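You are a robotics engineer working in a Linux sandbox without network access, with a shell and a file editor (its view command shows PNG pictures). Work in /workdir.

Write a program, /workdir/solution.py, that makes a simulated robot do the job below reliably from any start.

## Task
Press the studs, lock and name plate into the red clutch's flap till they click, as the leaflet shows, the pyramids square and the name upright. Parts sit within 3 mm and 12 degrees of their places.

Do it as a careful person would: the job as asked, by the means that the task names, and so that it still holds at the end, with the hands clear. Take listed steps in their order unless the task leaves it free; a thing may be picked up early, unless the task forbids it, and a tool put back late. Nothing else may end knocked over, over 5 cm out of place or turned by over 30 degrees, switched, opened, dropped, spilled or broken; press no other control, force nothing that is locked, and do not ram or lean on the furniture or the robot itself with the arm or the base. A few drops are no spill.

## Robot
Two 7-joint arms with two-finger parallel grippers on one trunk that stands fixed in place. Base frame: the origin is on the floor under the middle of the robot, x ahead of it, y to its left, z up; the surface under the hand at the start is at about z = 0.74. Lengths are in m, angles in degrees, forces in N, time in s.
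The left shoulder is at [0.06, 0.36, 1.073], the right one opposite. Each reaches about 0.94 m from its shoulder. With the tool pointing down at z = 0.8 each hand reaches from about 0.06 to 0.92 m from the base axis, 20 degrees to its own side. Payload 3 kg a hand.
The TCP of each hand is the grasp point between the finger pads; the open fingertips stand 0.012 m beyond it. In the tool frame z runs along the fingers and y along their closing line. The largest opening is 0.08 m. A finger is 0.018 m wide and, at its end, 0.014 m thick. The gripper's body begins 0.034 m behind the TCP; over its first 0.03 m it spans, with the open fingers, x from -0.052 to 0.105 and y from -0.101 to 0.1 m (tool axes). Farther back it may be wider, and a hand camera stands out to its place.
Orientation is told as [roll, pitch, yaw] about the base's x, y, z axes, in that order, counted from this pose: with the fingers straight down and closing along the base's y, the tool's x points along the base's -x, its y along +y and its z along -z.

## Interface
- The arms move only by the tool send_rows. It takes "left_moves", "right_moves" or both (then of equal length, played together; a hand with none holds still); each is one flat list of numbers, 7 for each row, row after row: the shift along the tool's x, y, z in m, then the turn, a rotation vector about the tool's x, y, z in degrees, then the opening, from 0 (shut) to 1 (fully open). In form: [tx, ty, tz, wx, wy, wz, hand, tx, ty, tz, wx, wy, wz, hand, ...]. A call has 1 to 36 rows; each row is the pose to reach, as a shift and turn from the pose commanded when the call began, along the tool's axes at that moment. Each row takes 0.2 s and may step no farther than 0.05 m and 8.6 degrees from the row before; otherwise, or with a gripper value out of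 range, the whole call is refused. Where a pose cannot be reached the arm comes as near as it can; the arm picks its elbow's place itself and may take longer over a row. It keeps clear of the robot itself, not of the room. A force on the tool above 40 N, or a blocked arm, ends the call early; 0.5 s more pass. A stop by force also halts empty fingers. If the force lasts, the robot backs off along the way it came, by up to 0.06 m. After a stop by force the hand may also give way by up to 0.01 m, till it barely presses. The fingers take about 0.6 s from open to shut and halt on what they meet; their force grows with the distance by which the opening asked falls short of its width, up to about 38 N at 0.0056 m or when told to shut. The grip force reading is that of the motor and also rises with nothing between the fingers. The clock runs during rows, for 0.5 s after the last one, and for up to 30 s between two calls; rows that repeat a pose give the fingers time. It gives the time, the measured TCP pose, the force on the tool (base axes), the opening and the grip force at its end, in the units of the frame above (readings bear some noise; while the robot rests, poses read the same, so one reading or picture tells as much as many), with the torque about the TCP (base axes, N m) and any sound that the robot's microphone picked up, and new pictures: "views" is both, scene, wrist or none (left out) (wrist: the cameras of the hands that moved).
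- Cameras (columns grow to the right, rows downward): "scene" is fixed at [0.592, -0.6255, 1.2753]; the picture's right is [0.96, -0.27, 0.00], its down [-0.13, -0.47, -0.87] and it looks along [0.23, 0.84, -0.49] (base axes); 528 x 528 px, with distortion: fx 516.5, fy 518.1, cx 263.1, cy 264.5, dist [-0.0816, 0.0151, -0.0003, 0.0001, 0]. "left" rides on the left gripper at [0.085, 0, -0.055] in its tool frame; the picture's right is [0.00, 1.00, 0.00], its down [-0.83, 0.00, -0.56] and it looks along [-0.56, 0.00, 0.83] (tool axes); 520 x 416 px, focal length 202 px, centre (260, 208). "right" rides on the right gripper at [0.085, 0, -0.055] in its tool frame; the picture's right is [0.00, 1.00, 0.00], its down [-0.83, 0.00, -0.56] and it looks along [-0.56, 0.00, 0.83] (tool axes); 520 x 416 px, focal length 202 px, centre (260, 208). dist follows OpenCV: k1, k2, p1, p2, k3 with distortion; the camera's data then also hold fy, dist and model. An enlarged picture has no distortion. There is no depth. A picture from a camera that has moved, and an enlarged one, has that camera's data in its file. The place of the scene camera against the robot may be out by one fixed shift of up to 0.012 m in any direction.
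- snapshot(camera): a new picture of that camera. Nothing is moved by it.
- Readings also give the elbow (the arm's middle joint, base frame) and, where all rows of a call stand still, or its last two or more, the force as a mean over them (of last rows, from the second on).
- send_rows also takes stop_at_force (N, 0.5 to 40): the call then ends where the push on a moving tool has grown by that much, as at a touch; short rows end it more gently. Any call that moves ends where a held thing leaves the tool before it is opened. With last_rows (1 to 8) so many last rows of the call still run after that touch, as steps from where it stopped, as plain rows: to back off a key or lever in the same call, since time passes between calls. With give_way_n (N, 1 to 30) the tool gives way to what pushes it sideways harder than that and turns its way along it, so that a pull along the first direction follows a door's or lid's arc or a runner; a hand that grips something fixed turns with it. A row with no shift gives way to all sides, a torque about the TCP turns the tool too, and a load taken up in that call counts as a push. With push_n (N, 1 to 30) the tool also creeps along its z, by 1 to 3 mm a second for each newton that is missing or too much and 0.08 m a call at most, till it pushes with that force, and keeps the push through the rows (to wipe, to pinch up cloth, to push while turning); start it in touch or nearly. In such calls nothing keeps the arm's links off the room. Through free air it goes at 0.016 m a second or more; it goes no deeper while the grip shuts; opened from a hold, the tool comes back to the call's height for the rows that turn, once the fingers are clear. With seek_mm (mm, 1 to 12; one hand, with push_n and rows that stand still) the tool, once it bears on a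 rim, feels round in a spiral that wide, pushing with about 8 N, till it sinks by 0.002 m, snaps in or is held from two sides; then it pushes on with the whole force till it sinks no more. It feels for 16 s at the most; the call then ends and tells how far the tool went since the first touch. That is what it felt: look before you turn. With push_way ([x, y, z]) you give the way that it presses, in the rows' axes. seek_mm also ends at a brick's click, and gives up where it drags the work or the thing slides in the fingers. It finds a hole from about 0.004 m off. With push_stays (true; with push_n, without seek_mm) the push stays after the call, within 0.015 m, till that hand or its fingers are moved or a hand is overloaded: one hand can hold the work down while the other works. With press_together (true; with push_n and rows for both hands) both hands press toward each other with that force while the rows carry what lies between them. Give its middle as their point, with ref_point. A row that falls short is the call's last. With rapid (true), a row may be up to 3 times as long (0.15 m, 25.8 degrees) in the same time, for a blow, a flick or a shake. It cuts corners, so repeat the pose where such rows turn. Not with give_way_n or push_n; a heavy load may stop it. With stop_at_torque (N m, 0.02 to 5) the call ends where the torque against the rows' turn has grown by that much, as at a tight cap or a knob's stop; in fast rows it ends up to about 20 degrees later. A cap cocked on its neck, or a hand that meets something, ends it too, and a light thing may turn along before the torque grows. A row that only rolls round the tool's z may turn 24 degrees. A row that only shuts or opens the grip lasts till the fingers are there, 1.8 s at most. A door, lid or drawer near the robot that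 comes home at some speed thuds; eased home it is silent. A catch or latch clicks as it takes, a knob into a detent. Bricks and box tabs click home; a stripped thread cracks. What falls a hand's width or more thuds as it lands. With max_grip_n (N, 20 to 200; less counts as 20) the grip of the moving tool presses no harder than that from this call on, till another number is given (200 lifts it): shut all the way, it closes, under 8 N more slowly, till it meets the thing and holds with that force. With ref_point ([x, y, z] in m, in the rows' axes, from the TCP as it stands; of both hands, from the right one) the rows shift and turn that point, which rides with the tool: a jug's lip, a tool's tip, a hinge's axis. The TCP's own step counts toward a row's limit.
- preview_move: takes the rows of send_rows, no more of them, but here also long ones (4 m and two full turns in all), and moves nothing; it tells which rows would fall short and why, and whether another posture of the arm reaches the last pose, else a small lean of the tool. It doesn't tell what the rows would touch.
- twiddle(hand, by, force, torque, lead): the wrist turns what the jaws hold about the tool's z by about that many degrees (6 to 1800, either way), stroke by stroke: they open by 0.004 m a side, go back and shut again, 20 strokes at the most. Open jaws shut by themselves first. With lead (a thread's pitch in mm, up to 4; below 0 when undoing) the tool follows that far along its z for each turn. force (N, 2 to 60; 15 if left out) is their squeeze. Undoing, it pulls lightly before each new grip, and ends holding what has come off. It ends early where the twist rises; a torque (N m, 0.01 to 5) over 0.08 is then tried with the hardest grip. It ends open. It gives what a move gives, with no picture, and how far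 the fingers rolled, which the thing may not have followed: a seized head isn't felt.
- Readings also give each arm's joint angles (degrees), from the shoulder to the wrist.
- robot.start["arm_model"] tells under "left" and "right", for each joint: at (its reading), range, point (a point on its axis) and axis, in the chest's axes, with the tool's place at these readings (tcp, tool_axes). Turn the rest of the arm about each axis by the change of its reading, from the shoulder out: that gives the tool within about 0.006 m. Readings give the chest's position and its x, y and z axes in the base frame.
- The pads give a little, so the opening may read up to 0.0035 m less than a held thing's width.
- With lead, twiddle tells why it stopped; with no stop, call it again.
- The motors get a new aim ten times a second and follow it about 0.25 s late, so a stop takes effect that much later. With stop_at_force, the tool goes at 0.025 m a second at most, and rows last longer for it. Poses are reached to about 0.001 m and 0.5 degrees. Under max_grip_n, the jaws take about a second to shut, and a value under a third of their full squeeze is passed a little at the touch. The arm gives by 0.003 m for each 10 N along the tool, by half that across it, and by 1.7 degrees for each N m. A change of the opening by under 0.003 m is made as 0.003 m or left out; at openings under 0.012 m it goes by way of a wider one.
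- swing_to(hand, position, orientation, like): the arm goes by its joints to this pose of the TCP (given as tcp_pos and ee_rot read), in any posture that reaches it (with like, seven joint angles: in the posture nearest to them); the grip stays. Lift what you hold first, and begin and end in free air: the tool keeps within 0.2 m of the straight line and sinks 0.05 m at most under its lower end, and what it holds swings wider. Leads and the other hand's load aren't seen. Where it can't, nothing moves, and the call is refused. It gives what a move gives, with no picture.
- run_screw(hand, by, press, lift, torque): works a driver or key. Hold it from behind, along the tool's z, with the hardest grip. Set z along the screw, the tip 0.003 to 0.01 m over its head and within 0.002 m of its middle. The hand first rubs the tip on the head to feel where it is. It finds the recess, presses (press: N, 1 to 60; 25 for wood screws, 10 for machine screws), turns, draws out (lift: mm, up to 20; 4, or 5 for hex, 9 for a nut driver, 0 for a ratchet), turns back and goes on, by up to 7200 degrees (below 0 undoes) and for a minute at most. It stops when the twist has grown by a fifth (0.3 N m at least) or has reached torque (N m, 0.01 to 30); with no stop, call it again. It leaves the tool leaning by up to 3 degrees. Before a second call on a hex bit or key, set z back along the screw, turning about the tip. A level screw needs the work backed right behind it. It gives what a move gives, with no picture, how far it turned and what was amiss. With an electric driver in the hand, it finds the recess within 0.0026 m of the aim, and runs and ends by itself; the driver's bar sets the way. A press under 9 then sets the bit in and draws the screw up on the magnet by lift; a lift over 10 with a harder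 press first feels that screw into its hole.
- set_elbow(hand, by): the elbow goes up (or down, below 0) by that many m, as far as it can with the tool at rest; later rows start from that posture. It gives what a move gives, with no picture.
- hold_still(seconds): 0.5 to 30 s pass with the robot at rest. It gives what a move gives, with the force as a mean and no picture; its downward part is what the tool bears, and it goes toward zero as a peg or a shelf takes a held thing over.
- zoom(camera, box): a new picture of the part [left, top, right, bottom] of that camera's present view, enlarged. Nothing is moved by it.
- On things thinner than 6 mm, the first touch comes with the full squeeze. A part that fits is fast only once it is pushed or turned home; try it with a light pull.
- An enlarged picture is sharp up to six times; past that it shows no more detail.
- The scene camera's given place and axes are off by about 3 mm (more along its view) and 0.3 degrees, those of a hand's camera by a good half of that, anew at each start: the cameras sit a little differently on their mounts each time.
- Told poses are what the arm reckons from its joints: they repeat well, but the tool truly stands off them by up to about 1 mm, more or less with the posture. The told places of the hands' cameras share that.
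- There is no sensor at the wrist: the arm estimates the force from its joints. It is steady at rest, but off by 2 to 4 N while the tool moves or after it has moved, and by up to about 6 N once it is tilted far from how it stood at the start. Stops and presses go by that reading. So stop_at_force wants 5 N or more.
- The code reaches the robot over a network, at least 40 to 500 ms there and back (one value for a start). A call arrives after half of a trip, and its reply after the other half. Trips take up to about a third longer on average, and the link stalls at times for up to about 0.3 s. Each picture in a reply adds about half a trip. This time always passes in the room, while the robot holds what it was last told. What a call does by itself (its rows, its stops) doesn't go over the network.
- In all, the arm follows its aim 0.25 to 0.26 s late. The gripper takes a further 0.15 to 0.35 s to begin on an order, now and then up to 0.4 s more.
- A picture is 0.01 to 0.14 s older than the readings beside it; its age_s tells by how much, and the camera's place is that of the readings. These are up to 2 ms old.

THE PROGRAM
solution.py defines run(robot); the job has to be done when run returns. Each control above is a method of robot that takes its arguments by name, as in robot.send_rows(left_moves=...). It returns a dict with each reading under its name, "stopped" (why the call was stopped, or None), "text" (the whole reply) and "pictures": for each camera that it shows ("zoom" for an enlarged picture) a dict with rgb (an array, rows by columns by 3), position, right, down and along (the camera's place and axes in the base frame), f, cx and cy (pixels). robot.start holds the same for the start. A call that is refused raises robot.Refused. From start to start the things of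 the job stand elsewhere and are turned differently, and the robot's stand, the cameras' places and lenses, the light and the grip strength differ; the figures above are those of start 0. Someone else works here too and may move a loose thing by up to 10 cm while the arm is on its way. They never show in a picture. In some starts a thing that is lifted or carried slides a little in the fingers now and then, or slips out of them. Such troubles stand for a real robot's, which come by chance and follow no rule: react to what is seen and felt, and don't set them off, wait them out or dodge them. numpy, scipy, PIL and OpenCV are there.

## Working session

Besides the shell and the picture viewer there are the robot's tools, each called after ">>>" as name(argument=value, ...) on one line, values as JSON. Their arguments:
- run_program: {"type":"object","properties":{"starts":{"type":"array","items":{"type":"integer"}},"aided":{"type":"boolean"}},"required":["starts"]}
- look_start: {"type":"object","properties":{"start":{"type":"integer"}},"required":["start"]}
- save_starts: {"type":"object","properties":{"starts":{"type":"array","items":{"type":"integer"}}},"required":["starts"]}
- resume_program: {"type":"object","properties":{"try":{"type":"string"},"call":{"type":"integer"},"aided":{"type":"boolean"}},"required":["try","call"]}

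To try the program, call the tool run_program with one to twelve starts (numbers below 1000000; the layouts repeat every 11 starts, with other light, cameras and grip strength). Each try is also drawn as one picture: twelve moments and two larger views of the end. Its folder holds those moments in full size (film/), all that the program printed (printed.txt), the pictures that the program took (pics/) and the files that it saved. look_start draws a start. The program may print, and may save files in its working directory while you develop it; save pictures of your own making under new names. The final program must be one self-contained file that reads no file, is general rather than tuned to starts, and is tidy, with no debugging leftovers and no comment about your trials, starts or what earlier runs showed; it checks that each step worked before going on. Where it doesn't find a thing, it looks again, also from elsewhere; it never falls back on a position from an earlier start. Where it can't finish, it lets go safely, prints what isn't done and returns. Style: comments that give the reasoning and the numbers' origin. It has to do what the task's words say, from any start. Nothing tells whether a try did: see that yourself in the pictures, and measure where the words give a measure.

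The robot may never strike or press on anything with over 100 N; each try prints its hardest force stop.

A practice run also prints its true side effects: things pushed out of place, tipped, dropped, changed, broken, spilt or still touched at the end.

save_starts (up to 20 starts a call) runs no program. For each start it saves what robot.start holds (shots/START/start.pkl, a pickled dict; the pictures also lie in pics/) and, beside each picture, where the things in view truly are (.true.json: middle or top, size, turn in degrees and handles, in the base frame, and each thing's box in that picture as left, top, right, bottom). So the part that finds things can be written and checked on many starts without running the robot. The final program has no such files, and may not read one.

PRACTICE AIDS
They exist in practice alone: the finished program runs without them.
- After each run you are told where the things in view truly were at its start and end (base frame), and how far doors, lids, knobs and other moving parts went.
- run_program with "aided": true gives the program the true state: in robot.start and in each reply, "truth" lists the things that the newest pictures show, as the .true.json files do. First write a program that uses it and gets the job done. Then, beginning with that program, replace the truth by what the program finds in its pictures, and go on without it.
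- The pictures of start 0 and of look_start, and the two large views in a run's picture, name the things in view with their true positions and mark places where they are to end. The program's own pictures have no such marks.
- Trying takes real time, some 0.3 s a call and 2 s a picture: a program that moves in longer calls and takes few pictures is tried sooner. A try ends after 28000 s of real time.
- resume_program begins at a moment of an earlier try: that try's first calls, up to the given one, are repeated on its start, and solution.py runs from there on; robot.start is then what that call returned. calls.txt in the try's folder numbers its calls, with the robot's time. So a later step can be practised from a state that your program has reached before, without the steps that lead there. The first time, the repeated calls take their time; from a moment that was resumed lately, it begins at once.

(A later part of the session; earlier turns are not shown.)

```bash
cd /workdir; cat p1_kit.py p2_vision.py
```

```text
"""Press the studs, the lock and the name plate into the flap of the red clutch.

The board lies at the edge of the arms' reach, so the hands work leaning forward, turned half
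round: that puts each hand camera on the far side, looking almost straight down on the work.
A part that gets lost is searched for, turned upright on the table if need be, and fitted.
Units are m, degrees and N, in the base frame unless told otherwise.
"""
import itertools
from dataclasses import dataclass
from functools import cache

import cv2
import numpy as np
from scipy.ndimage import map_coordinates
from scipy.optimize import least_squares, minimize
from scipy.spatial import ConvexHull
from scipy.spatial.transform import Rotation

# --------------------------------------------------------------------------------- geometry

MM = 0.001
ROOM = 1.2 * MM     # the least clearance of a planned pose: about the arm's error
UP = np.array([0.0, 0.0, 1.0])


class Trouble(Exception):
    """A step did not work out."""


def turn(axis, degrees):
    return Rotation.from_euler(axis, degrees, degrees=True).as_matrix()


def spin(vector):
    return Rotation.from_rotvec(vector, degrees=True).as_matrix()


def spin_of(R):
    return Rotation.from_matrix(R).as_rotvec(degrees=True)


def wrap(degrees, period=360.0):
    return (degrees + period / 2) % period - period / 2


def toward(heading):
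    return np.array([np.cos(np.radians(heading)), np.sin(np.radians(heading)), 0])


def bearing(vector):
    return np.degrees(np.arctan2(vector[1], vector[0]))


def angle(a, b):
    """Between two unit vectors."""
    return np.degrees(np.arccos(np.clip(a @ b, -1, 1)))


def apart(a, b):
    """Distance in plan."""
    return np.hypot(a[0] - b[0], a[1] - b[1])


def grid(*axes):
    return np.array(list(itertools.product(*axes)), float)


def slab(half_x, half_y, radius, z, count=16):
    """Points round a level rectangle with rounded corners (a circle, if they meet). From mm."""
    a = (np.arange(count) + 0.5) * 2 * np.pi / count
    x = np.sign(np.cos(a)) * (half_x - radius) + radius * np.cos(a)
    y = np.sign(np.sin(a)) * (half_y - radius) + radius * np.sin(a)
    return np.column_stack([x, y, np.full(count, z)]) * MM


def ring(radius, z, count=16):
    return slab(radius, radius, radius, z, count)


@dataclass(eq=False)
class Pose:
    p: np.ndarray
    R: np.ndarray

    def __call__(self, points):
        return np.asarray(points, float) @ self.R.T + self.p

    def __mul__(self, other):
        return Pose(self(other.p), self.R @ other.R)

    def inverse(self):
        return Pose(-self.R.T @ self.p, self.R.T)

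    def moved(self, shift):
        return Pose(self.p + shift, self.R)

    @property
    def yaw(self):
        return bearing(self.R[:, 1]) - 90


def level(point, yaw=0.0):
    return Pose(np.array(point, float), turn("z", yaw))


class Solid:
    """The convex hull of some rings of points. Its edges are cut into pieces of 1.5 mm, each
    with its middle, its length as a vector, and the normals of the two faces that meet there."""

    def __init__(self, *rings):
        hull = ConvexHull(np.vstack(rings))
        self.points, self.faces, self.planes = hull.points, hull.simplices, hull.equations
        self.normals, pieces = hull.equations[:, :3], []
        for face, neighbours in enumerate(hull.neighbors):
            for corner, other in enumerate(neighbours):
                if face < other and angle(self.normals[face], self.normals[other]) > 1:
                    a, b = self.points[np.delete(self.faces[face], corner)]
                    count = int(np.ceil(np.linalg.norm(b - a) / (1.5 * MM)))
                    step = (b - a) / count
                    pieces += [(a + step * (k + 0.5), step, *self.normals[[face, other]]) for k in range(count)]
        self.middles, self.lengths, self.one_side, self.other_side = np.array(pieces).transpose(1, 0, 2)

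    def shown(self, eye):
        """The pieces that make an outline or a crease of over 30 degrees, seen from this way.
        A crease next to a face seen edge-on would only count the outline twice."""
        one, other = self.one_side @ eye, self.other_side @ eye
        crease = ((self.one_side * self.other_side).sum(1) < 0.87) & (np.minimum(one, other) > 0.2)
        return np.flatnonzero(((one > 0) != (other > 0)) | crease)

    def hides(self, points, eye):
        """Whether the line from each point toward the eye runs through the solid."""
        rate = self.normals @ eye + 1e-9
        meets = -(points @ self.normals.T + self.planes[:, 3]) / rate
        return meets[:, rate > 0].min(1) > np.maximum(meets[:, rate < 0].max(1), 0.2 * MM)


@dataclass(eq=False)
class Block:
    """Something in the way: a rounded rectangle at the height of its top, and all below it."""
    top: Pose
    half: tuple
    corner: float = 0.0

    def beside(self, points):
        outside = np.abs(self.top.inverse()(points)[..., :2]) - self.half + self.corner
        return np.maximum(np.linalg.norm(np.maximum(outside, 0), axis=-1) - self.corner, 0)

    def above(self, points):
        return np.maximum(points[..., 2] - self.top.p[2], 0)


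def clearance(points, blocks):
    """The least distance from the blocks. Heights are known by touch and so about three times
    better than places in plan: a gap above a block counts that much more."""
    return min(np.hypot(block.beside(points), 3 * block.above(points)).min() for block in blocks)


def shortfall(points, blocks, room):
    """How far the points have to rise to be so far from the blocks, as `clearance` counts."""
    return max(np.where(block.beside(points) < room, block.top.p[2] + ROOM / 3 - points[..., 2], 0).max()
               for block in blocks).clip(0)


def buried(points, blocks):
    return np.any([block.beside(points) + block.above(points) == 0 for block in blocks], axis=0)


# ---------------------------------------------------------------------------------- the kit
# Sizes are measured from close pictures. A part's frame has its origin in the middle of its
# underside, z up, y along its length and x toward the top of the lettering. The flap's frame
# lies on the flap, in the middle of the holes, with x toward the hinge.

PIN = 6 * MM              # length of the pins
SHOULDER = 5 * MM         # every part has upright sides this high, which is where it is gripped
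CORE = SHOULDER / 2 * UP  # the point between those sides
LYING = 7 * MM            # how high that point is, to within 5 mm, however a part lies
HOLE = 4.2 * MM           # width of the flap's holes
CLUTCH = (0.120, 0.200)   # the clutch in plan
FLAP_OVER_RAIL = 26.5 * MM
FLAP_OVER_TABLE = 51 * MM
TABLE = 0.74              # from the robot's description; only the first look relies on it

# What stands about, in the flap's frame: middle of the top, then half sizes, in mm.
BOARD = [(-9, 0, 0, 60, 100),                                                   # the clutch
         *[(x, y, -26.5, 15, 15) for x in (-63, 47) for y in (-94, 94)],        # its corner blocks
         (-23, 235, -26.5, 5, 85), (-23, -235, -26.5, 5, 85),                   # the near rails
         (57, 225, -26.5, 5, 62), (57, -232, -26.5, 5, 74),                     # the far rails
         (32, 0, -39, 120, 380), (0, 0, -51, 1000, 1000)]                       # mat and table


class Kind:
    def __init__(self, name, colour, half, corner, repeat, press, places, body, pins=(0,)):
        self.name, self.colour = name, colour
        self.half, self.corner = np.array(half) * MM, corner * MM       # its plan
        self.repeat = repeat        # the smallest turn after which it looks the same; 0 if round
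        self.press = press          # the force that snaps it home, with a margin
        self.places = np.array(places) * MM                             # where the leaflet has it
        self.pins = [Solid(np.vstack([ring(1.5, 0), ring(1.5, -4), ring(0.8, -6)]) + [0, y * MM, 0]) for y in pins]
        self.holes = [np.array([0, y * MM, 0]) for y in pins]
        self.solids = self.pins + body
        self.points = np.vstack([solid.points for solid in self.solids])
        self.height = self.points[:, 2].max()
        self.rest = np.degrees(np.arctan(PIN / (self.half[0] - 0.8 * MM)))   # its tilt on pin and rim


def square(half, z):
    return grid((-half, half), (-half, half), [z]) * MM


# The leaflet's steps 2 to 6, in its order. Studs snap at about 15 N, two pins at about 25 N.
CONE = Kind("cone stud", "black", (7, 7), 7, 0, 22, grid([0], (63.5, 0, -63.5), [0]),
            [Solid(ring(7, 0), ring(7, 5), ring(1.6, 13))])
NAME = Kind("name plate", "gold", (8, 26), 2, 360, 30, [(31, 0, 0)],
            [Solid(slab(8, 26, 2, 0), slab(8, 26, 2, 5))], pins=(-14, 14))
LOCK = Kind("turn lock", "gold", (12, 21), 5, 180, 30, [(-31, 0, 0)],
            [Solid(slab(12, 21, 5, 0), slab(12, 21, 5, 5)), Solid(slab(2.5, 10.5, 1, 8), slab(2.5, 10.5, 1, 17))],
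            pins=(-14, 14))
DOME = Kind("dome stud", "silver", (7.5, 7.5), 7.5, 0, 22, grid((31, -31), (47, -47), [0]),
            [Solid(ring(7.5, 0), *[ring(7.5 * np.cos(a), 5 + 6 * np.sin(a)) for a in np.linspace(0, 1.5, 7)])])
PYRAMID = Kind("pyramid stud", "gold", (7, 7), 0, 90, 22, grid((31, -31), (80, -80), [0]),
               [Solid(square(7, 0), square(7, 5), square(1.2, 11))])
STEPS = [CONE, NAME, LOCK, DOME, PYRAMID]
HOLES = np.array([place + hole for kind in STEPS for place in kind.places for hole in kind.holes])


@dataclass(eq=False)
class Part:
    kind: Kind
    pose: Pose
    stray: bool = False     # it lies about, and not in a known hole
    stuck: bool = False     # the fingers can't get at it
    home: bool = False

    @property
    def blocks(self):
        bounds = [solid.points.max(0) for solid in self.kind.solids[len(self.kind.pins):]]
        return [Block(self.pose.moved((z + MM) * UP), (x, y), min(x, self.kind.corner)) for x, y, z in bounds]


@dataclass(eq=False)
class Place:
    kind: Kind
    on_flap: Pose
    part: Part = None
    presses: int = 0


# ----------------------------------------------------------------------------------- seeing

# Edges of the fingers' camera side (tool frame, mm; y from the pad's face), measured in close
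# pictures: finger, then the two ends as (y, z). The brighter side is on the right of each as
# the picture shows it.
FINGER_EDGES = [(-1, (9.8, 9.1), (9.8, -4.8)), (1, (9.5, -4.8), (9.6, 9.4)),
                (-1, (14.8, -4.9), (14.8, 8.8)), (1, (14.5, 7.9), (14.6, -4.8)),
                (-1, (14.4, 9.8), (10.3, 9.9)), (1, (10.0, 10.1), (13.9, 10.2)),
                (-1, (8.0, -5.3), (1.0, -5.3)), (1, (0.8, -5.2), (7.8, -5.2))]
FINGER_SIDE = 8.8


def finger_blocks(opening):
    """Corners of boxes round the fingers' ends and shanks, in the tool's frame."""
    boxes = [((-9, 9), (0, 14.8), (-5.5, 11)), ((-10.5, 10.5), (8, 28), (-40, -5))]
    return [grid(*box) * [MM, side * MM, MM] + [0, side * opening / 2, 0] for side in (-1, 1) for box in boxes]


def climb(score, spans, counts):
    """The arguments within about +-spans that score best: a grid, then a simplex search."""
    spans = np.array(spans, float)
    best = max(grid(*[np.linspace(-1, 1, n) if n > 1 else [0] for n in counts]), key=lambda x: score(x * spans))
    simplex = best + np.vstack([np.zeros(len(spans)), np.diag(1.0 / np.array(counts))])
    found = minimize(lambda x: -score(x * spans), best, method="Nelder-Mead",
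                     bounds=[(-1.6, 2.1)] * len(spans),
                     options={"initial_simplex": simplex, "xatol": 0.01, "fatol": np.inf})
    return found.x * spans, -found.fun


def disc(width):
    return cv2.getStructuringElement(cv2.MORPH_ELLIPSE, (int(width) | 1,) * 2)


def blobs(mask):
    """The outlines of a mask's connected pieces."""
    return cv2.findContours(mask.astype(np.uint8), cv2.RETR_EXTERNAL, cv2.CHAIN_APPROX_NONE)[0]


class Picture:
    """A hand camera's picture, with the tool's pose and the camera's pose on the tool."""

    def __init__(self, shot, tool, mount, opening):
        self.rgb = cv2.GaussianBlur(shot["rgb"].astype(np.float32), (0, 0), 0.8)
        self.f, self.centre = shot["f"], np.array([shot["cx"], shot["cy"]])
        self.tool, self.camera, self.opening = tool, tool * mount, opening
        self.clear = np.ones(self.rgb.shape[:2], np.float32)    # 0 where the hand hides the scene
        body = grid((-0.03, 0.02), (-0.1, 0.1), (-0.036, -0.04))
        for block in finger_blocks(opening) + [body]:
            corners = self.project(tool(block)).round().astype(np.int32)
            cv2.fillConvexPoly(self.clear, cv2.convexHull(corners), 0)
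        self.clear = cv2.erode(self.clear, disc(2 * MM * self.scale(tool.p)))

    def project(self, points):
        q = (points - self.camera.p) @ self.camera.R
        return self.centre + self.f * q[..., :2] / q[..., 2:]

    def scale(self, point):
        """Pixels a metre at a point."""
        return self.f / ((point - self.camera.p) @ self.camera.R[:, 2])

    def on_level(self, pixels, z):
        q = (np.asarray(pixels, float) - self.centre) / self.f
        rays = np.concatenate([q, np.ones_like(q[..., :1])], -1) @ self.camera.R.T
        return self.camera.p + rays * (z - self.camera.p[2]) / rays[..., 2:]

    @staticmethod
    def sample(image, pixels):
        return map_coordinates(image, [pixels[..., 1] - 0.5, pixels[..., 0] - 0.5], order=1)

    def shows(self, points):
        return self.sample(self.clear, self.project(np.atleast_2d(points))) > 0.99

    def mask(self, colour):
        """Ratios of the channels, which hold in any light. The leather has over three times more
        red than green. Gold has a third as much blue as green, even where it mirrors the mat or
        the leather, and the wooden rails have two thirds; where gold mirrors a lamp it is paler,
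        but far brighter and yellower than wood. Black is darker than any shadow, but for its
        highlights, which unlike a shadow on the mat have no colour."""
        r, g, b = self.rgb.transpose(2, 0, 1) + 4
        most, least = self.rgb.max(2) + 4, self.rgb.min(2) + 4
        usual = np.median(most)
        glare = (g > 2 * usual) & (r > g) & (g / b > 1.25 * (r / g) ** 2)
        found = {"red": r > 2.2 * g,
                 "gold": (g > 2.1 * b) & (r > g) & (r < 1.9 * g) & (g > 0.3 * usual) | glare,
                 "golden": (g > 1.9 * b) | glare,
                 "black": (most < 0.5 * usual) & (least > 0.84 * most) | (most < 0.2 * usual),
                 "silver": (least > 0.75 * most) & (least > 0.8 * usual)}[colour]
        return (found & (self.clear > 0)).astype(np.uint8)


def camera_shift(picture):
    """How far the camera sits from its told place on the tool, from its view of the fingers.
    The jaws' opening is the yardstick for the distance."""
    grey = np.sqrt(picture.rgb.mean(2))
    edges = np.array([np.linspace([FINGER_SIDE, side * a[0], a[1]], [FINGER_SIDE, side * b[0], b[1]], 12)
                      * MM + [0, side * picture.opening / 2, 0] for side, a, b in FINGER_EDGES])
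< truncated lines 344-381 >
...icture.on_level(blob[:, 0] + 0.5, z) - point, axis=1)
        if (0.3 * HOLE < reach.mean() < 0.65 * HOLE and reach.std() < 0.15 * reach.mean()
                and picture.sample(around, picture.project(point + ring(3.5, 0))).mean() > 0.8):
            found.append(pixel)
    return np.array(found).reshape(-1, 2)


def fit_flap(picture, guess, leeway):
    """The flap's pose from the holes in view, and the indices of those holes.

    The holes are 28 mm or more apart, so each seen hole is tried as each hole near it and the
    shift that explains the most wins. What few holes leave open stays as guessed."""
    pixels = find_holes(picture, guess.p[2])
    if not len(pixels):
        return guess, []
    offsets = picture.on_level(pixels, guess.p[2])[:, None] - guess(HOLES)[None]
    shifts = [s for s in offsets.reshape(-1, 3) if np.linalg.norm(s) < leeway]
    if not shifts:
        return guess, []

    def misses(shift):
        return np.linalg.norm(offsets - shift, axis=2)

    shift = min(shifts, key=lambda s: np.minimum(misses(s).min(1), 9 * MM).sum() + 0.1 * np.linalg.norm(s))
    index, good = misses(shift).argmin(1), misses(shift).min(1) < 9 * MM

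    def posed(x):
        return level(guess.p + x[:3] * MM, guess.yaw + x[3])

    def errors(x):
        seen = picture.project(posed(x)(HOLES[index[good]])) - pixels[good]
        return np.r_[seen.ravel() / picture.scale(guess.p) / MM, 0.05 * x[2], 0.1 * x[3]]

    x = least_squares(errors, np.r_[shift / MM, 0], loss="soft_l1", f_scale=0.5).x
    return posed(x), list(index[good])


GRAIN = 0.3 * MM    # a Sight's pixel
SLACK = 24          # grains by which a Sight lets a part lie off its middle
PRESENT = 0.27      # a part that is there fits by 0.4 to 3; an empty spot by less than 0.1

# A polished face shows the part's own colour only if it mirrors the room, and not the table.
# For each colour: its mask; the least upward part of a mirrored ray that brings the colour out;
# how surely the colour is due outside the part, on the other faces and on those; and the weight
# of colour against edges.
LOOKS = {"black": ("black", -1.0, (0, 0.6, 0.6), 0.1),
         "gold": ("golden", -0.3, (0, 0.6, 1.0), 0.1),
         "silver": ("silver", 0.3, (0, 0.03, 0.3), 0.05)}


class Sight:
    """A picture's small square round a part, which tells how well a pose of the part fits it."""

    def __init__(self, picture, kind, point, blocks=()):
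        self.picture, self.kind = picture, kind
        self.size = int(2.6 * max(kind.half[1], 12 * MM) / GRAIN) + 2 * SLACK
        self.step = picture.scale(point) * GRAIN
        self.corner = picture.project(point) - self.step * self.size / 2
        pixels = self.corner + self.step * np.moveaxis(np.mgrid[:self.size, :self.size][::-1], 0, -1)
        seen = picture.sample(picture.clear, pixels)
        if blocks:
            rays = np.array([picture.on_level(pixels, point[2] + rise * MM) for rise in range(4, 46, 3)])
            seen *= ~buried(rays, blocks).any(0)
        colour, self.mirrored, due, weight = LOOKS[kind.colour]
        self.due = np.float32(due)
        coloured = picture.sample(picture.mask(colour).astype(np.float32), pixels)
        if kind is NAME:    # close the lettering
            coloured = cv2.morphologyEx(coloured, cv2.MORPH_CLOSE, disc(2.5 * MM / GRAIN))
        # How much of an edge runs through each grain, for eight directions of its normal. Faint
        # edges count nearly as much as strong ones; specks and flat colour count against.
        tone = np.dstack([picture.sample(np.log(picture.rgb[..., k] + 8), pixels) for k in range(3)])
        down, right = np.gradient(cv2.GaussianBlur(tone, (0, 0), 1), axis=(0, 1))
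        steps = np.array([np.linalg.norm(right * np.cos(a) + down * np.sin(a), axis=2)
                          for a in np.arange(8, dtype=np.float32) * np.pi / 8])
        steps /= steps + 0.06
        self.edges = (steps - 0.7 * np.roll(steps, 4, axis=0) - 0.2) * seen
        self.gains = [weight * coloured * seen, weight * (coloured - 1) * seen, 0.1 * (0.22 - steps.max(0)) * seen]
        self.rgb = np.exp(tone) - 8  # DEV

    def project(self, points):
        return (self.picture.project(points) - self.corner) / self.step

    def fill(self, image, points, value):
        cv2.fillConvexPoly(image, cv2.convexHull((16 * self.project(points)).astype(np.int32)), value, shift=4)

    def areas(self, pose):
        """Images of where the colour may show, where it is due, and where the plain underside
        allows no edges: that is what tells a part on its head from an upright one."""
        faces, plain = np.zeros((2, self.size, self.size), np.uint8)
        ray = pose.p - self.picture.camera.p
        ray /= np.linalg.norm(ray)
        for solid in self.kind.solids:
            normals = solid.normals @ pose.R.T
            bright = (normals @ ray < 0) & (ray[2] - 2 * (normals @ ray) * normals[:, 2] > self.mirrored)
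            self.fill(faces, pose(solid.points), 1)
            if bright.any():
                self.fill(faces, pose(solid.points[solid.faces[bright].ravel()]), 2)
        if ray @ pose.R[:, 2] > 0:
            self.fill(plain, pose(slab(*self.kind.half / MM - 1.5, max(self.kind.corner / MM - 1.5, 0), 0)), 1)
            for pin, hole in zip(self.kind.pins, self.kind.holes):
                self.fill(plain, pose(hole + (pin.points - hole) * [1.6, 1.6, 1.1]), 0)
        return np.float32(faces > 0), self.due[faces], np.float32(plain)

    def lines(self, pose):
        """Direction, row, column and length of each piece of edge that the camera sees."""
        eye = pose.inverse()(self.picture.camera.p)
        eye /= np.linalg.norm(eye)
        ends = []
        for solid in self.kind.solids:
            pieces = solid.shown(eye)
            for other in self.kind.solids:
                if other is not solid:
                    pieces = pieces[~other.hides(solid.middles[pieces], eye)]
            ends.append([solid.middles[pieces], solid.middles[pieces] + solid.lengths[pieces]])
        middles, ahead = self.project(pose(np.hstack(ends)))
        along = (ahead - middles).T
        return (np.round(bearing(along) / 22.5) + 4) % 8, middles[:, 1], middles[:, 0], np.hypot(*along)

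    def score(self, pose):
        *where, length = self.lines(pose)
        return (map_coordinates(self.edges, where, order=1) @ length
                + sum(np.vdot(gain, area) for gain, area in zip(self.gains, self.areas(pose))))

    def scores(self, pose, shifts):
        """The scores of a pose at many small shifts at once."""
        table = sum(cv2.matchTemplate(np.float32(gain), area[SLACK:-SLACK, SLACK:-SLACK], cv2.TM_CCORR)
                    for gain, area in zip(self.gains, self.areas(pose)))
        *where, length = self.lines(pose)
        windows = np.lib.stride_tricks.sliding_window_view(self.edges, table.shape, (1, 2))
        way, row, column = np.round(where).astype(int)
        row, column = np.clip([row - SLACK, column - SLACK], 0, windows.shape[1] - 1)
        table += np.tensordot(np.float32(length), windows[way, row, column], 1)
        at = (self.project(pose.p + shifts) - self.project(pose.p)).round().astype(int).clip(-SLACK, SLACK)
        return table[at[:, 1] + SLACK, at[:, 0] + SLACK]


def fit_pose(sights, guesses, leeway, turns):
    """The pose that fits the sights best, and the fit for each grain of the part's outline.

    Each guess is tried at all shifts within the leeway along x, y and z. The best few that
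    differ are then refined, turning by about so many degrees round the part's own axes."""
    shifts = grid(*[np.linspace(-most, most, 2 * round(most / (0.6 * MM)) + 1) for most in leeway])
    spans = np.r_[np.minimum(leeway, 0.7 * MM), turns]
    tried, seeds = [], []
    for guess in guesses:
        scores = sum(sight.scores(guess, shifts) for sight in sights)
        tried.append((scores.max(), guess.moved(shifts[scores.argmax()])))
    for _, pose in sorted(tried, key=lambda pair: -pair[0]):
        if len(seeds) < 7 and all(angle(pose.R[:, 2], seed.R[:, 2]) > 22 for seed in seeds):
            seeds.append(pose)

    def refined(seed):
        def posed(free):
            x = np.zeros(6)
            x[spans > 0] = free
            return Pose(seed(CORE) + x[:3], seed.R @ spin(x[3:])) * Pose(-CORE, np.eye(3))

        free, score = climb(lambda free: sum(sight.score(posed(free)) for sight in sights),
                            spans[spans > 0], [1] * np.count_nonzero(spans))
        return posed(free), score / len(sights) / (8 * np.mean(sights[0].kind.half) / GRAIN)

    return max(map(refined, seeds), key=lambda pair: pair[1])


def fit_near(picture, kind, guess, leeway=4 * MM, yaw=10):
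    """A part's pose at the guess's height and tilt, and its fit."""
    turns = kind.repeat and angle(guess.R[:, 2], UP) < 1    # one picture can't better a tilted part's turn
    guesses = [guess * level([0, 0, 0], a) for a in (range(-yaw, yaw + 1, 5) if turns else [0])]
    return fit_pose([Sight(picture, kind, guess(CORE))], guesses, (leeway, leeway, 0), (0, 0, 3 if turns else 0))


def fit_lying(pictures, kind, point, blocks):
    """A part's pose however it lies, from several sides, and its fit."""
    leans = grid(range(0, 181, 15), [0])
    if len(kind.pins) > 1 and len(blocks) > 1:      # a plate may lie on something with one end
        leans = np.vstack([leans, grid(range(0, 181, 30), (-36, -18, 18, 36))])
    for _ in range(4):      # a pose at the edge of the leeway may only be on the way to the true one
        sights = [Sight(picture, kind, point, blocks) for picture in pictures]
        guesses = [Pose(point, turn("yxz", [*both, yaw])) * Pose(-CORE, np.eye(3))
                   for both in leans for yaw in range(0, 360, 12)]
        pose, fit = fit_pose(sights, guesses, [5 * MM] * 3, (8, 8, 8 if kind.repeat else 0))
        if np.abs(pose(CORE) - point).max() < 4.5 * MM or fit < PRESENT:
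            break
        point = pose(CORE)
    tilt = angle(pose.R[:, 2], UP)
    if tilt < 8:        # no part rests at a slight tilt
        pose = level(pose.p, pose.yaw)
    elif kind is DOME and abs(tilt - kind.rest) < 18:       # a dome shows its tilt poorly
        axis = np.cross(UP, pose.R[:, 2]) / np.sin(np.radians(tilt))
        pose = Pose(pose(CORE), spin(axis * (kind.rest - tilt)) @ pose.R) * Pose(-CORE, np.eye(3))
    facing = max(pictures, key=lambda picture: picture.camera.p @ pose.R[:, 2])
    if kind is NAME and not reads_upright(facing, pose):
        pose = pose * level([0, 0, 0], 180)
    return pose, fit


def reads_upright(picture, pose):
    """Whether the name plate's lettering matches its pose better than the other way round."""
    x, y = np.meshgrid(np.linspace(4.2, -4.2, 24), np.linspace(23.8, -23.8, 144), indexing="ij")
    field = pose(np.stack([x * MM, y * MM, np.full(x.shape, SHOULDER)], -1))
    seen = -picture.sample(picture.rgb[..., 0], picture.project(field))
    text = cv2.putText(np.zeros((80, 480), np.uint8), "MORVESKO", (10, 65), cv2.FONT_HERSHEY_SIMPLEX, 2, 255, 7)
    left, top, width, height = cv2.boundingRect(text)
    text = cv2.resize(text[top:top + height, left:left + width], x.shape[::-1]).astype(np.float32)
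    text = cv2.GaussianBlur(text, (0, 0), 2.5)
    return ((seen - seen.mean()) * (text - text[::-1, ::-1])).sum() > 0


def find_parts(picture, z):
    """The upright parts whose undersides are at this height, told apart by colour and size."""
    found = []
    pixel = MM * picture.scale(picture.on_level(np.array(picture.clear.shape[::-1]) / 2, z))
    for colour in LOOKS:
        mask = cv2.morphologyEx(picture.mask(colour), cv2.MORPH_CLOSE, disc(2.5 * pixel))
        mask = cv2.drawContours(mask, blobs(mask), -1, 1, cv2.FILLED)
        for blob in blobs(cv2.morphologyEx(mask, cv2.MORPH_OPEN, disc(6 * pixel))):
            plan = picture.on_level(blob[:, 0] + 0.5, z + SHOULDER)[:, :2].astype(np.float32)
            middle, (a, b), slant = cv2.minAreaRect(plan)
            for kind in STEPS:
                sizes = np.sort([a, b]) - 2 * kind.half
                if kind.colour != colour or sizes.min() < -6 * MM or sizes.max() > 6 * MM:
                    continue
                yaw = wrap(slant + 90 * (a > b), min(kind.repeat, 180)) if kind.repeat else 0
                pose, fit = fit_near(picture, kind, level([*middle, z], yaw), 5 * MM, 40 if kind is PYRAMID else 10)
                if kind is NAME and not reads_upright(picture, pose):
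                    pose = level(pose.p, pose.yaw + 180)
                if fit > PRESENT and picture.shows(pose(kind.points)).all():
                    found.append(Part(kind, pose))
    return found


def unexplained(picture, kind, parts):
    """The mask of a kind's colour, without the known parts and a rim of 2 mm round them."""
    known = np.zeros(picture.clear.shape, np.uint8)
    for part in parts:
        if apart(part.pose.p, picture.camera.p) < 0.35:
            points = part.kind.points + 2 * MM * np.sign(part.kind.points - CORE)
            corners = picture.project(part.pose(points)).astype(np.int32)
            cv2.fillConvexPoly(known, cv2.convexHull(corners), 1)
    return picture.mask(kind.colour) * (1 - known)


def line_of_sight(picture, pixel):
    return picture.on_level(pixel, np.arange(TABLE + 0.08, TABLE - 0.02, -MM)[:, None])


def find_strays(picture, kind, parts, blocks):
    """Points where something of a kind's colour and size lies, other than the known parts."""
    pixel = MM * picture.scale(picture.on_level(np.array(picture.clear.shape[::-1]) / 2, TABLE))
    mask, found = cv2.morphologyEx(unexplained(picture, kind, parts), cv2.MORPH_CLOSE, disc(2.5 * pixel)), []
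    least = 3 if kind is NAME else 5    # mm; the name plate may stand on its edge
    for blob in blobs(cv2.morphologyEx(mask, cv2.MORPH_OPEN, disc(least * pixel))):
        ray = line_of_sight(picture, blob[:, 0].mean(0) + 0.5)
        point = ray[buried(ray - LYING * UP, blocks).argmax()]
        size = max(cv2.minAreaRect(blob)[1]) / picture.scale(point)
        if max(1.3 * HOLE, 0.4 * kind.half[1]) < size < 2 * np.linalg.norm(kind.half) + 12 * MM:
            found.append(point)
    return found


def triangulate(pictures, kind, point, parts, blocks):
    """Where on the first picture's line of sight to a point the others see the kind's colour,
    no lower than a part can lie on the table, the mat or the clutch."""
    ray = line_of_sight(pictures[0], pictures[0].project(point))
    lowest = buried(ray - LYING * UP, [block for block in blocks if min(block.half) > 0.05]).argmax()
    balls = ray[:, None] + grid(*[(-4 * MM, 0, 4 * MM)] * 3)
    votes = sum(picture.sample(np.float32(unexplained(picture, kind, parts)), picture.project(balls)).mean(1)
                for picture in pictures[1:])
    return ray[min(lowest, int(np.flatnonzero(votes >= 0.9 * votes.max()).mean()))] if votes.any() else point
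```

```bash
cd /workdir; cat p3_arm.py p4_plan.py
```

```text
# ------------------------------------------------------------------------------------ hands

FULL = 0.08                             # the largest opening
TOE = np.array([-9 * MM, 0, 12 * MM])   # the pads' lowest corner when the hand leans
DOWN_VIEW = 34                          # at this lean the camera looks straight down
TOUCH = 5                               # the least force that the moving arm can tell


def lean(heading, tilt):
    """Tool axes with the fingers leaning toward the heading and the camera on that side."""
    return turn("z", heading) @ turn("y", -tilt) @ np.diag([1.0, -1.0, -1.0])


def steps_between(start, end, pace):
    """Poses of the rows from start to end: pace m and 8 degrees apart at the most."""
    change = start.inverse() * end
    swing = spin_of(change.R)
    count = int(np.ceil(max(1, np.linalg.norm(change.p) / pace, np.linalg.norm(swing) / 8)))
    return [start * Pose(change.p * k / count, spin(swing * k / count)) for k in range(1, count + 1)]


class Hand:
    """One arm. Rows count from the commanded pose, which no reading tells: `aim` tracks it."""

    def __init__(self, robot, name):
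        self.robot, self.name, self.side = robot, name, 1 if name == "left" else -1
        self.shoulder = np.add(robot.start["chest position"], robot.start["arm_model"][name]["point"][0])
        self.offset = np.zeros(3)       # what the told TCP lacks, as found by touch
        self.load = None                # the carried part's pose in the tool's frame
        self.clicked = False            # whether a click was heard since this was last cleared
        self.read(robot.start)
        self.aim, self.gap = self.tool, FULL
        self.lens = robot.start["pictures"][name]
        axes = np.column_stack([self.lens[axis] for axis in ("right", "down", "along")])
        self.mount = self.tool.inverse() * Pose(self.lens["position"], Rotation.from_matrix(axes).as_matrix())

    def read(self, reply):
        angles = Rotation.from_euler("xyz", reply[self.name + "_ee_rot"], degrees=True)
        self.tool = Pose(self.offset + reply[self.name + "_tcp_pos"], angles.as_matrix() @ np.diag([-1.0, 1.0, -1.0]))
        self.opening, self.joints = reply[self.name + "_opening"], reply[self.name + "_joint angles"]
        self.stopped = reply["stopped"]
        self.clicked |= any(line.startswith("heard") and ("snap" in line or "click" in line)
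                            for line in reply["text"].splitlines())

    def call(self, control, **arguments):
        try:
            return getattr(self.robot, control)(**arguments)
        except self.robot.Refused as refusal:
            raise Trouble(f"{control} was refused: {refusal}") from refusal

    def send(self, poses, **options):
        """Play rows through these poses; False if something stopped them."""
        for first in range(0, len(poses), 36):
            chunk, rows = poses[first:first + 36], []
            for pose in chunk:
                change = self.aim.inverse() * pose
                rows += [*change.p, *spin_of(change.R), self.gap / FULL]
            self.read(self.call("send_rows", **{self.name + "_moves": [float(v) for v in rows]}, **options))
            self.aim = self.tool if self.stopped else chunk[-1]
            if self.load and (self.opening < MM or "left the tool" in str(self.stopped)):
                self.load = None
                raise Trouble(f"the part slipped out of the {self.name} hand")
            if self.stopped:
                return False
        return True

    def at(self, pose):
        """Friction leaves the tool up to a millimetre and half a degree off; twice that is a miss."""
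        change = self.tool.inverse() * pose
        return np.linalg.norm(change.p) < 2 * MM and np.linalg.norm(spin_of(change.R)) < 1.5

    def glide(self, *poses, pace=0.04):
        """Through free air by way of the poses, and make sure of arriving."""
        for _ in range(3):
            rows = []
            for pose in poses:      # the arm lags by a row, so a repeated row keeps each corner
                rows += steps_between(rows[-1] if rows else self.aim, pose, pace) + [pose]
            if not self.send(rows):
                raise Trouble(f"the {self.name} hand was stopped: {self.stopped}")
            if self.at(self.aim):   # meet the reading halfway, so that `aim` cannot drift
                error = self.aim.inverse() * self.tool
                self.aim = self.aim * Pose(error.p / 2, spin(spin_of(error.R) / 2))
                return
            self.aim, poses = self.tool, poses[-1:]
        raise Trouble(f"the {self.name} hand does not get to {poses[0].p.round(3)}")

    def untwist(self):
        """Passing close to straight, the wrist may flip over: joint 5 goes half round while joint 6
        heads for its stop at -33 degrees. Rows can't undo that; a swing high over the table does."""
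        if abs(self.joints[4]) - 2 * self.joints[5] > 140:
            note("untwist", hand=self.name, q=self.joints)  # DEV
            self.send(steps_between(self.aim, Pose(np.r_[self.aim.p[:2], TABLE + 0.28], self.aim.R), 0.04))
            self.read(self.call("swing_to", hand=self.name, position=[0.62, 0.32 * self.side, TABLE + 0.28],
                                orientation=[0, 0, 180], like=[0, 0, 0, 120, 0, 50, -180]))
            self.aim = self.tool

    def travel(self, pose, height):
        """Up to this height if need be, across, and down to the pose. A large turn goes by way
        of an upright pose in easy reach, on the side on which the last joint has room."""
        self.untwist()
        start, end = (Pose(np.r_[each.p[:2], max(each.p[2], height)], each.R) for each in (self.aim, pose))
        way = [start] * int(self.aim.p[2] < height - MM)
        turns = [self.outward(start), self.outward(end)]
        if np.ptp(turns) > 100 or angle(start.R[:, 2], end.R[:, 2]) > 40:
            middle = (start.p + end.p) / 2
            heading = bearing(middle - self.shoulder)
            middle -= max(0, apart(middle, self.shoulder) - 0.65) * toward(heading)
            way += [Pose(middle + 0.03 * UP, lean(heading + self.side * np.mean(turns), 0))]
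        self.glide(*way, *[end] * int(pose.p[2] < height - MM), pose)

    def feel(self, pose, force, pace=2 * MM):
        """Slowly toward the pose; True if it met this force on the way."""
        return not self.send(steps_between(self.aim, pose, pace), stop_at_force=force)

    def grip(self, gap):
        self.gap = gap
        if not self.send([self.aim]):   # a stop also halts the fingers
            self.send([self.aim])

    def look(self, point=None, width=None):
        """A picture: the whole view, or enlarged to show this width round a point."""
        if width is None:
            shot = self.call("snapshot", camera=self.name)["pictures"][self.name]
        else:
            x, y, depth = (self.tool * self.mount).inverse()(point)
            size = np.array(self.lens["rgb"].shape[1::-1])
            half = size / 2 * min(1, self.lens["f"] * width / depth / size[0])
            middle = np.clip(self.lens["f"] * np.array([x, y]) / depth + [self.lens["cx"], self.lens["cy"]],
                             half, size - half)
            box = [float(v) for v in np.r_[middle - half, middle + half]]
            shot = self.call("zoom", camera=self.name, box=box)["pictures"]["zoom"]
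        return Picture(shot, self.tool, self.mount, self.opening)

    def calibrate(self):
        """The camera is up to 2 mm from where it is told to be: as much as a hole is wide."""
        shift, _ = camera_shift(self.look(self.tool.p, 0.13))
        self.mount = self.mount.moved(shift)

    def correct(self, shift):
        self.offset, self.tool, self.aim = self.offset + shift, self.tool.moved(shift), self.aim.moved(shift)

    def outward(self, pose):
        """How far the camera's side is turned from the arm's direction to the hand's own side."""
        heading = bearing(pose.R[:, 1]) + 90
        return wrap(self.side * (heading - bearing(pose.p - self.shoulder)) - 130) + 130

    def reaches(self, pose, most_outward=255):
        """From the arm's model. The wrist lies 0.207 m back along the tool and 0.088 m off its
        axis, and within 0.719 m of the shoulder, less a reserve for pressing. The last joint ends
        35 degrees inward. Near the robot, too much forward lean would make the wrist flip over."""
        along, out = pose.R[:, 2], pose.p - self.shoulder
        across = out - (out @ along) * along
        wrist = out - 0.207 * along - 0.088 * across / np.linalg.norm(across)
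        return (np.linalg.norm(wrist) < 0.711 and -35 <= self.outward(pose) <= most_outward
                and 90 - angle(along, toward(bearing(out))) < 6 + 75 * apart(pose.p, self.shoulder) + 65 * out[2])


# --------------------------------------------------------------------------------- planning

# More lean reaches farther, but leaves less of the pads on a part's 5 mm shoulder.
TILTS = (20, 23, 26, 29, 32)
# Over flat ground the hand leans back till its camera touches, and forward till its body does.
LEANS = (-32, -22, -11, 0, 10, 20, 30, 40, 50)
# Next to the clutch the jaws have to close along its wall; then the lean for reach is a roll.
ROLLS = (0, -12, 12, -22, 22)
# Opening beyond a part's width: where there is room, and to take or leave it between others.
WIDE, SNUG, NARROW = 8 * MM, 4.5 * MM, 3.5 * MM
# The gripper's body, the box on its rear and the camera, as one hand's camera shows the other
# hand: half width, and the outline's corners as (x, z) in the tool's frame, in mm.
BULK = [(101, [(25, -80), (19, -34), (-19, -34), (-25, -80)]),
        (16, [(-30, -44), (-52, -44), (-52, -83)]), (16, [(72, -60), (90, -47), (109, -68)])]
# Drawn this far from a wall, a part has room for a finger behind it.
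DRAG = 25 * MM


@cache
def shoulder_grip(kind, heading, tilt):
    """The tool's pose in a part's frame. The pads' lowest corner stays 1.5 mm over the underside,
    and just behind the middle, so that they meet the shoulder and stay clear of the flap."""
    R = lean(heading, tilt)
    return Pose(1.5 * MM * UP - (len(kind.pins) + 1) * MM * toward(heading) - R @ TOE, R)


@cache
def hand_points(gap):
    """Points closer together than a rail is wide, in the tool's frame: on the fingers' tips and
    shanks, on the way that they close along, and on the hand's bulk."""
    finger = np.vstack([grid(np.linspace(-9, 9, 7), np.linspace(0, 14.8, 5), (12, 6, 0)),
                        grid((-10.5, 0, 10.5), (8, 18, 28), (-12, -22, -32)),
                        grid((-9, 0, 9), np.linspace(-gap / 2 / MM, 0, 5), [12])]) + [0, gap / 2 / MM, 0]
    bulk = [(x, y, z) for half, outline in BULK for y in np.linspace(0, half, half // 9 + 2)
            for a, b in zip(outline, outline[1:]) for x, z in np.linspace(a, b, int(apart(a, b) / 9) + 2)]
    half = np.unique(np.vstack([finger, bulk]), axis=0)
    return np.vstack([half, half * [1, -1, 1]]) * MM


@dataclass(eq=False)
class Leg:
    """One hand's carry of a part to a place, or to the table if it has none."""
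    hand: Hand
    grip: Pose      # the tool in the part's frame
    width: float    # of the part between the pads
    play: float     # the opening beyond that on the way in
    heading: float  # of the tool at the end, from the place's yaw
    tilt: float     # of the tool at the end
    place: Place
    cost: float


class Planner:
    """Finds which hand takes which part where, and how it has to be held."""

    def __init__(self, job, kind):
        self.job, self.kind = job, kind
        self.stances, self.leg = cache(self.stances), cache(self.leg)

    def seat(self, site):
        """The pose of a site, which is a part or a place, and whether that is on the flap."""
        pose = site.pose if isinstance(site, Part) else self.job.flap * site.on_flap
        return pose, pose.p[2] > self.job.flap.p[2] - 5 * MM

    def stances(self, site, hand, tilt):
        """{heading: cost} of the shoulder grips that work at a site."""
        kind, (seat, on_flap) = self.kind, self.seat(site)
        blocks, found = self.job.blocks(seat.p), {}
        points = hand_points(2 * kind.half[1] + (NARROW if on_flap else WIDE))
        most = 255 if isinstance(site, Part) and site.stray else 65
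        for heading in range(-180, 180, {0: 5, 90: 90}.get(kind.repeat, 180)):
            tool = seat * shoulder_grip(kind, heading, tilt)
            if (angle(tool.R[:, 2], -UP) < LEANS[-1] and hand.reaches(tool, most)
                    and (room := clearance(tool(points), blocks)) > ROOM):
                found[heading] = (max(0, 4 - room / MM) + (1.6 * hand.outward(tool) / most) ** 2
                                  + max(0, angle(tool.R[:, 2], -UP) - TILTS[-1]) / 10)
        return found

    def leg(self, start, place):
        """The best single carry, or None. It ends with the pins pointing straight down."""
        kind, options = self.kind, []
        for hand, tilt in itertools.product(self.job.hands, TILTS):
            takes, gives = self.stances(start, hand, tilt), self.stances(place, hand, tilt)
            options += [(6 + ((tilt - 20) / 3) ** 2 + takes[take] + gives[give], hand, tilt, take, give)
                        for take in takes for give in gives if not kind.repeat or (take - give) % kind.repeat == 0]
        if not options:
            return None
        cost, hand, tilt, take, give = min(options, key=lambda option: option[0])
        play = SNUG if self.seat(start)[1] else WIDE
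        return Leg(hand, shoulder_grip(kind, take, tilt), 2 * kind.half[1], play, give, tilt, place, cost)

    def routes(self, part, place):
        """Straight there, or by way of free holes where the other hand takes the part over."""
        yield [self.leg(part, place)]
        for stop in self.job.places:
            fits = stop.kind is part.kind or {stop.kind, part.kind} == {NAME, LOCK}     # the plates' pins are alike
            if fits and not stop.part and stop is not place:
                yield [self.leg(part, stop), self.leg(stop, place)]

    def next_route(self):
        """(part, legs) for the hardest open place, while the easy ones can still serve as stops.
        A stray part comes first, and goes to the table if it can't be taken by its shoulder."""
        def cost(choice):
            return sum(leg.cost for leg in choice[1])

        loose = self.job.loose(self.kind)
        loose = [part for part in loose if part.stray] or loose
        best = []
        for place in self.job.open_places(self.kind):
            choices = [(part, legs) for part in loose if place.part in (None, part)
                       for legs in self.routes(part, place) if all(legs)]
            best += sorted(choices, key=cost)[:1]
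        return max(best, key=cost) if best else (loose[0], [self.turn_over(loose[0])])

    def turn_over(self, part):
        """A carry to the table that rights a part: the hand grips it at one lean and lets go at
        another. The aim is 3 degrees beyond its resting tilt, for it tumbles if it lands pin first.
        The name plate has to lean away from its reader, or the hand would have to lean too far."""
        kind, blocks = self.kind, self.job.blocks(part.pose.p)
        ups = np.array([part.pose.R @ turn("yz", [-kind.rest - 3, yaw]) @ UP
                        for yaw in range(0, 360, kind.repeat or 4)])
        ends = np.arange(LEANS[0], LEANS[-1] + 1, 2)
        verticals = np.array([lean(0, end)[2] for end in ends])
        # Elsewhere a safe grip counts most. In the clearing, half a turn is no use: the part falls back.
        worth = 1 / 5 if apart(part.pose.p, self.job.flap(CLEARING)) < 0.05 else 1 / 15
        options = []
        for heading, tilt, roll in itertools.product(range(0, 360, 5), LEANS, ROLLS):
            R = lean(heading, tilt) @ turn("x", roll)
            closing = np.abs(part.pose.R.T @ R[:, 1])
            skew = np.degrees(np.arccos(min(1, closing[:2].max() if kind.repeat else np.hypot(*closing[:2]))))
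            if angle(R[:, 2], -UP) < LEANS[-1] + 2:
                miss = np.degrees(np.arccos((ups @ R @ verticals.T).max(0).clip(-1, 1)))
                costs = np.minimum(miss, 15) / 5 + miss * worth + abs(ends - tilt) / 80
                cost = costs.min() + skew / 4 + abs(roll) / 6 + self.job.chance.random() / 2
                options.append((cost, R, ends[costs.argmin()]))

        best = None
        for cost, R, end in sorted(options, key=lambda option: option[0]):
            if best and best.cost < cost + 2:
                break
            if not any(hand.reaches(Pose(part.pose(CORE) - 5 * MM * R[:, 2], R)) for hand in self.job.hands):
                continue
            for extra, grip, width, play in self.pinches(part, R, blocks):
                # The fingers may meet the table first; the less the part then falls, the better.
                upward = lean(0, end)[2]
                fall = (grip.inverse()(kind.points) @ upward).min() - (hand_points(0.02) @ upward).min()
                for hand in self.job.hands:
                    total = cost + extra + max(0, fall / MM / 3) + 3 * apart(hand.shoulder, part.pose.p)
                    if (not best or total < best.cost) and hand.reaches(part.pose * grip):
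                        best = Leg(hand, grip, width, play, 0, end, None, total)
        return best

    @staticmethod
    def pinches(part, R, blocks):
        """(cost, grip, width, play) of the ways to close on a part with these tool axes: each as
        deep as the things round it allow, with the part's CORE inside the pads' edges."""
        core = part.pose(CORE)
        across = (part.pose(part.kind.points) - core) @ R[:, 1]
        width = round(np.ptp(across), 4)
        for x, (play, room, cost) in itertools.product((0, -3, 3, -6, 6), ((WIDE, 3 * MM, 0), (SNUG, ROOM, 3))):
            tool = Pose(core - R @ [x * MM, -(across.max() + across.min()) / 2, TOE[2] - 4.5 * MM], R)
            tool = tool.moved(shortfall(tool(hand_points(width + play)), blocks, room) * UP)
            inside = (np.abs(TOE) - np.abs(tool.inverse()(core)))[::2].min() / MM
            if inside > 0:
                yield cost + max(0, 3.5 - inside) ** 2 / 2, part.pose.inverse() * tool, width, play

    def drag(self, part):
        """(hand, tool pose, shift) to draw a hemmed-in part toward the most open ground, with
        the shut fingers on its highest point; None if they can't even get there."""
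        points, blocks = part.pose(part.kind.points), self.job.blocks(part.pose.p)
        if buried(part.pose.p - 2.5 * MM * UP, blocks):     # its pin is in a hole
            return None
        top, stages = points[points[:, 2].argmax()], np.linspace(0, 1, 6)
        walls = [block for block in blocks if block.top.p[2] > points[:, 2].min() + 4 * MM]

        def openness(shift):    # where that is all the same, toward the robot
            return -shift[0] / 2 + sum(min([DRAG] + [wall.beside(points + stage * shift).min() for wall in walls])
                                       for stage in stages)

        tips = sorted(itertools.product(range(0, 360, 15), (0, 10, 20, 30), (0, -6, 6), (0, -10, 10)),
                      key=lambda tip: tip[1] + abs(tip[2]) + abs(tip[3]))
        for shift in sorted((DRAG * toward(way) for way in range(0, 360, 20)), key=openness)[:-4:-1]:
            for (heading, tilt, x, y), hand in itertools.product(tips, self.job.hands):
                R = lean(heading, tilt)
                tool = Pose(top - R @ [x * MM, y * MM, TOE[2]], R)
                if hand.reaches(tool, 200) and hand.reaches(tool.moved(shift), 200):
                    swept = tool(hand_points(0)) + stages[:, None, None] * shift - MM * UP
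                    if clearance(swept, blocks) > ROOM:
                        return hand, tool, shift
        return None
```

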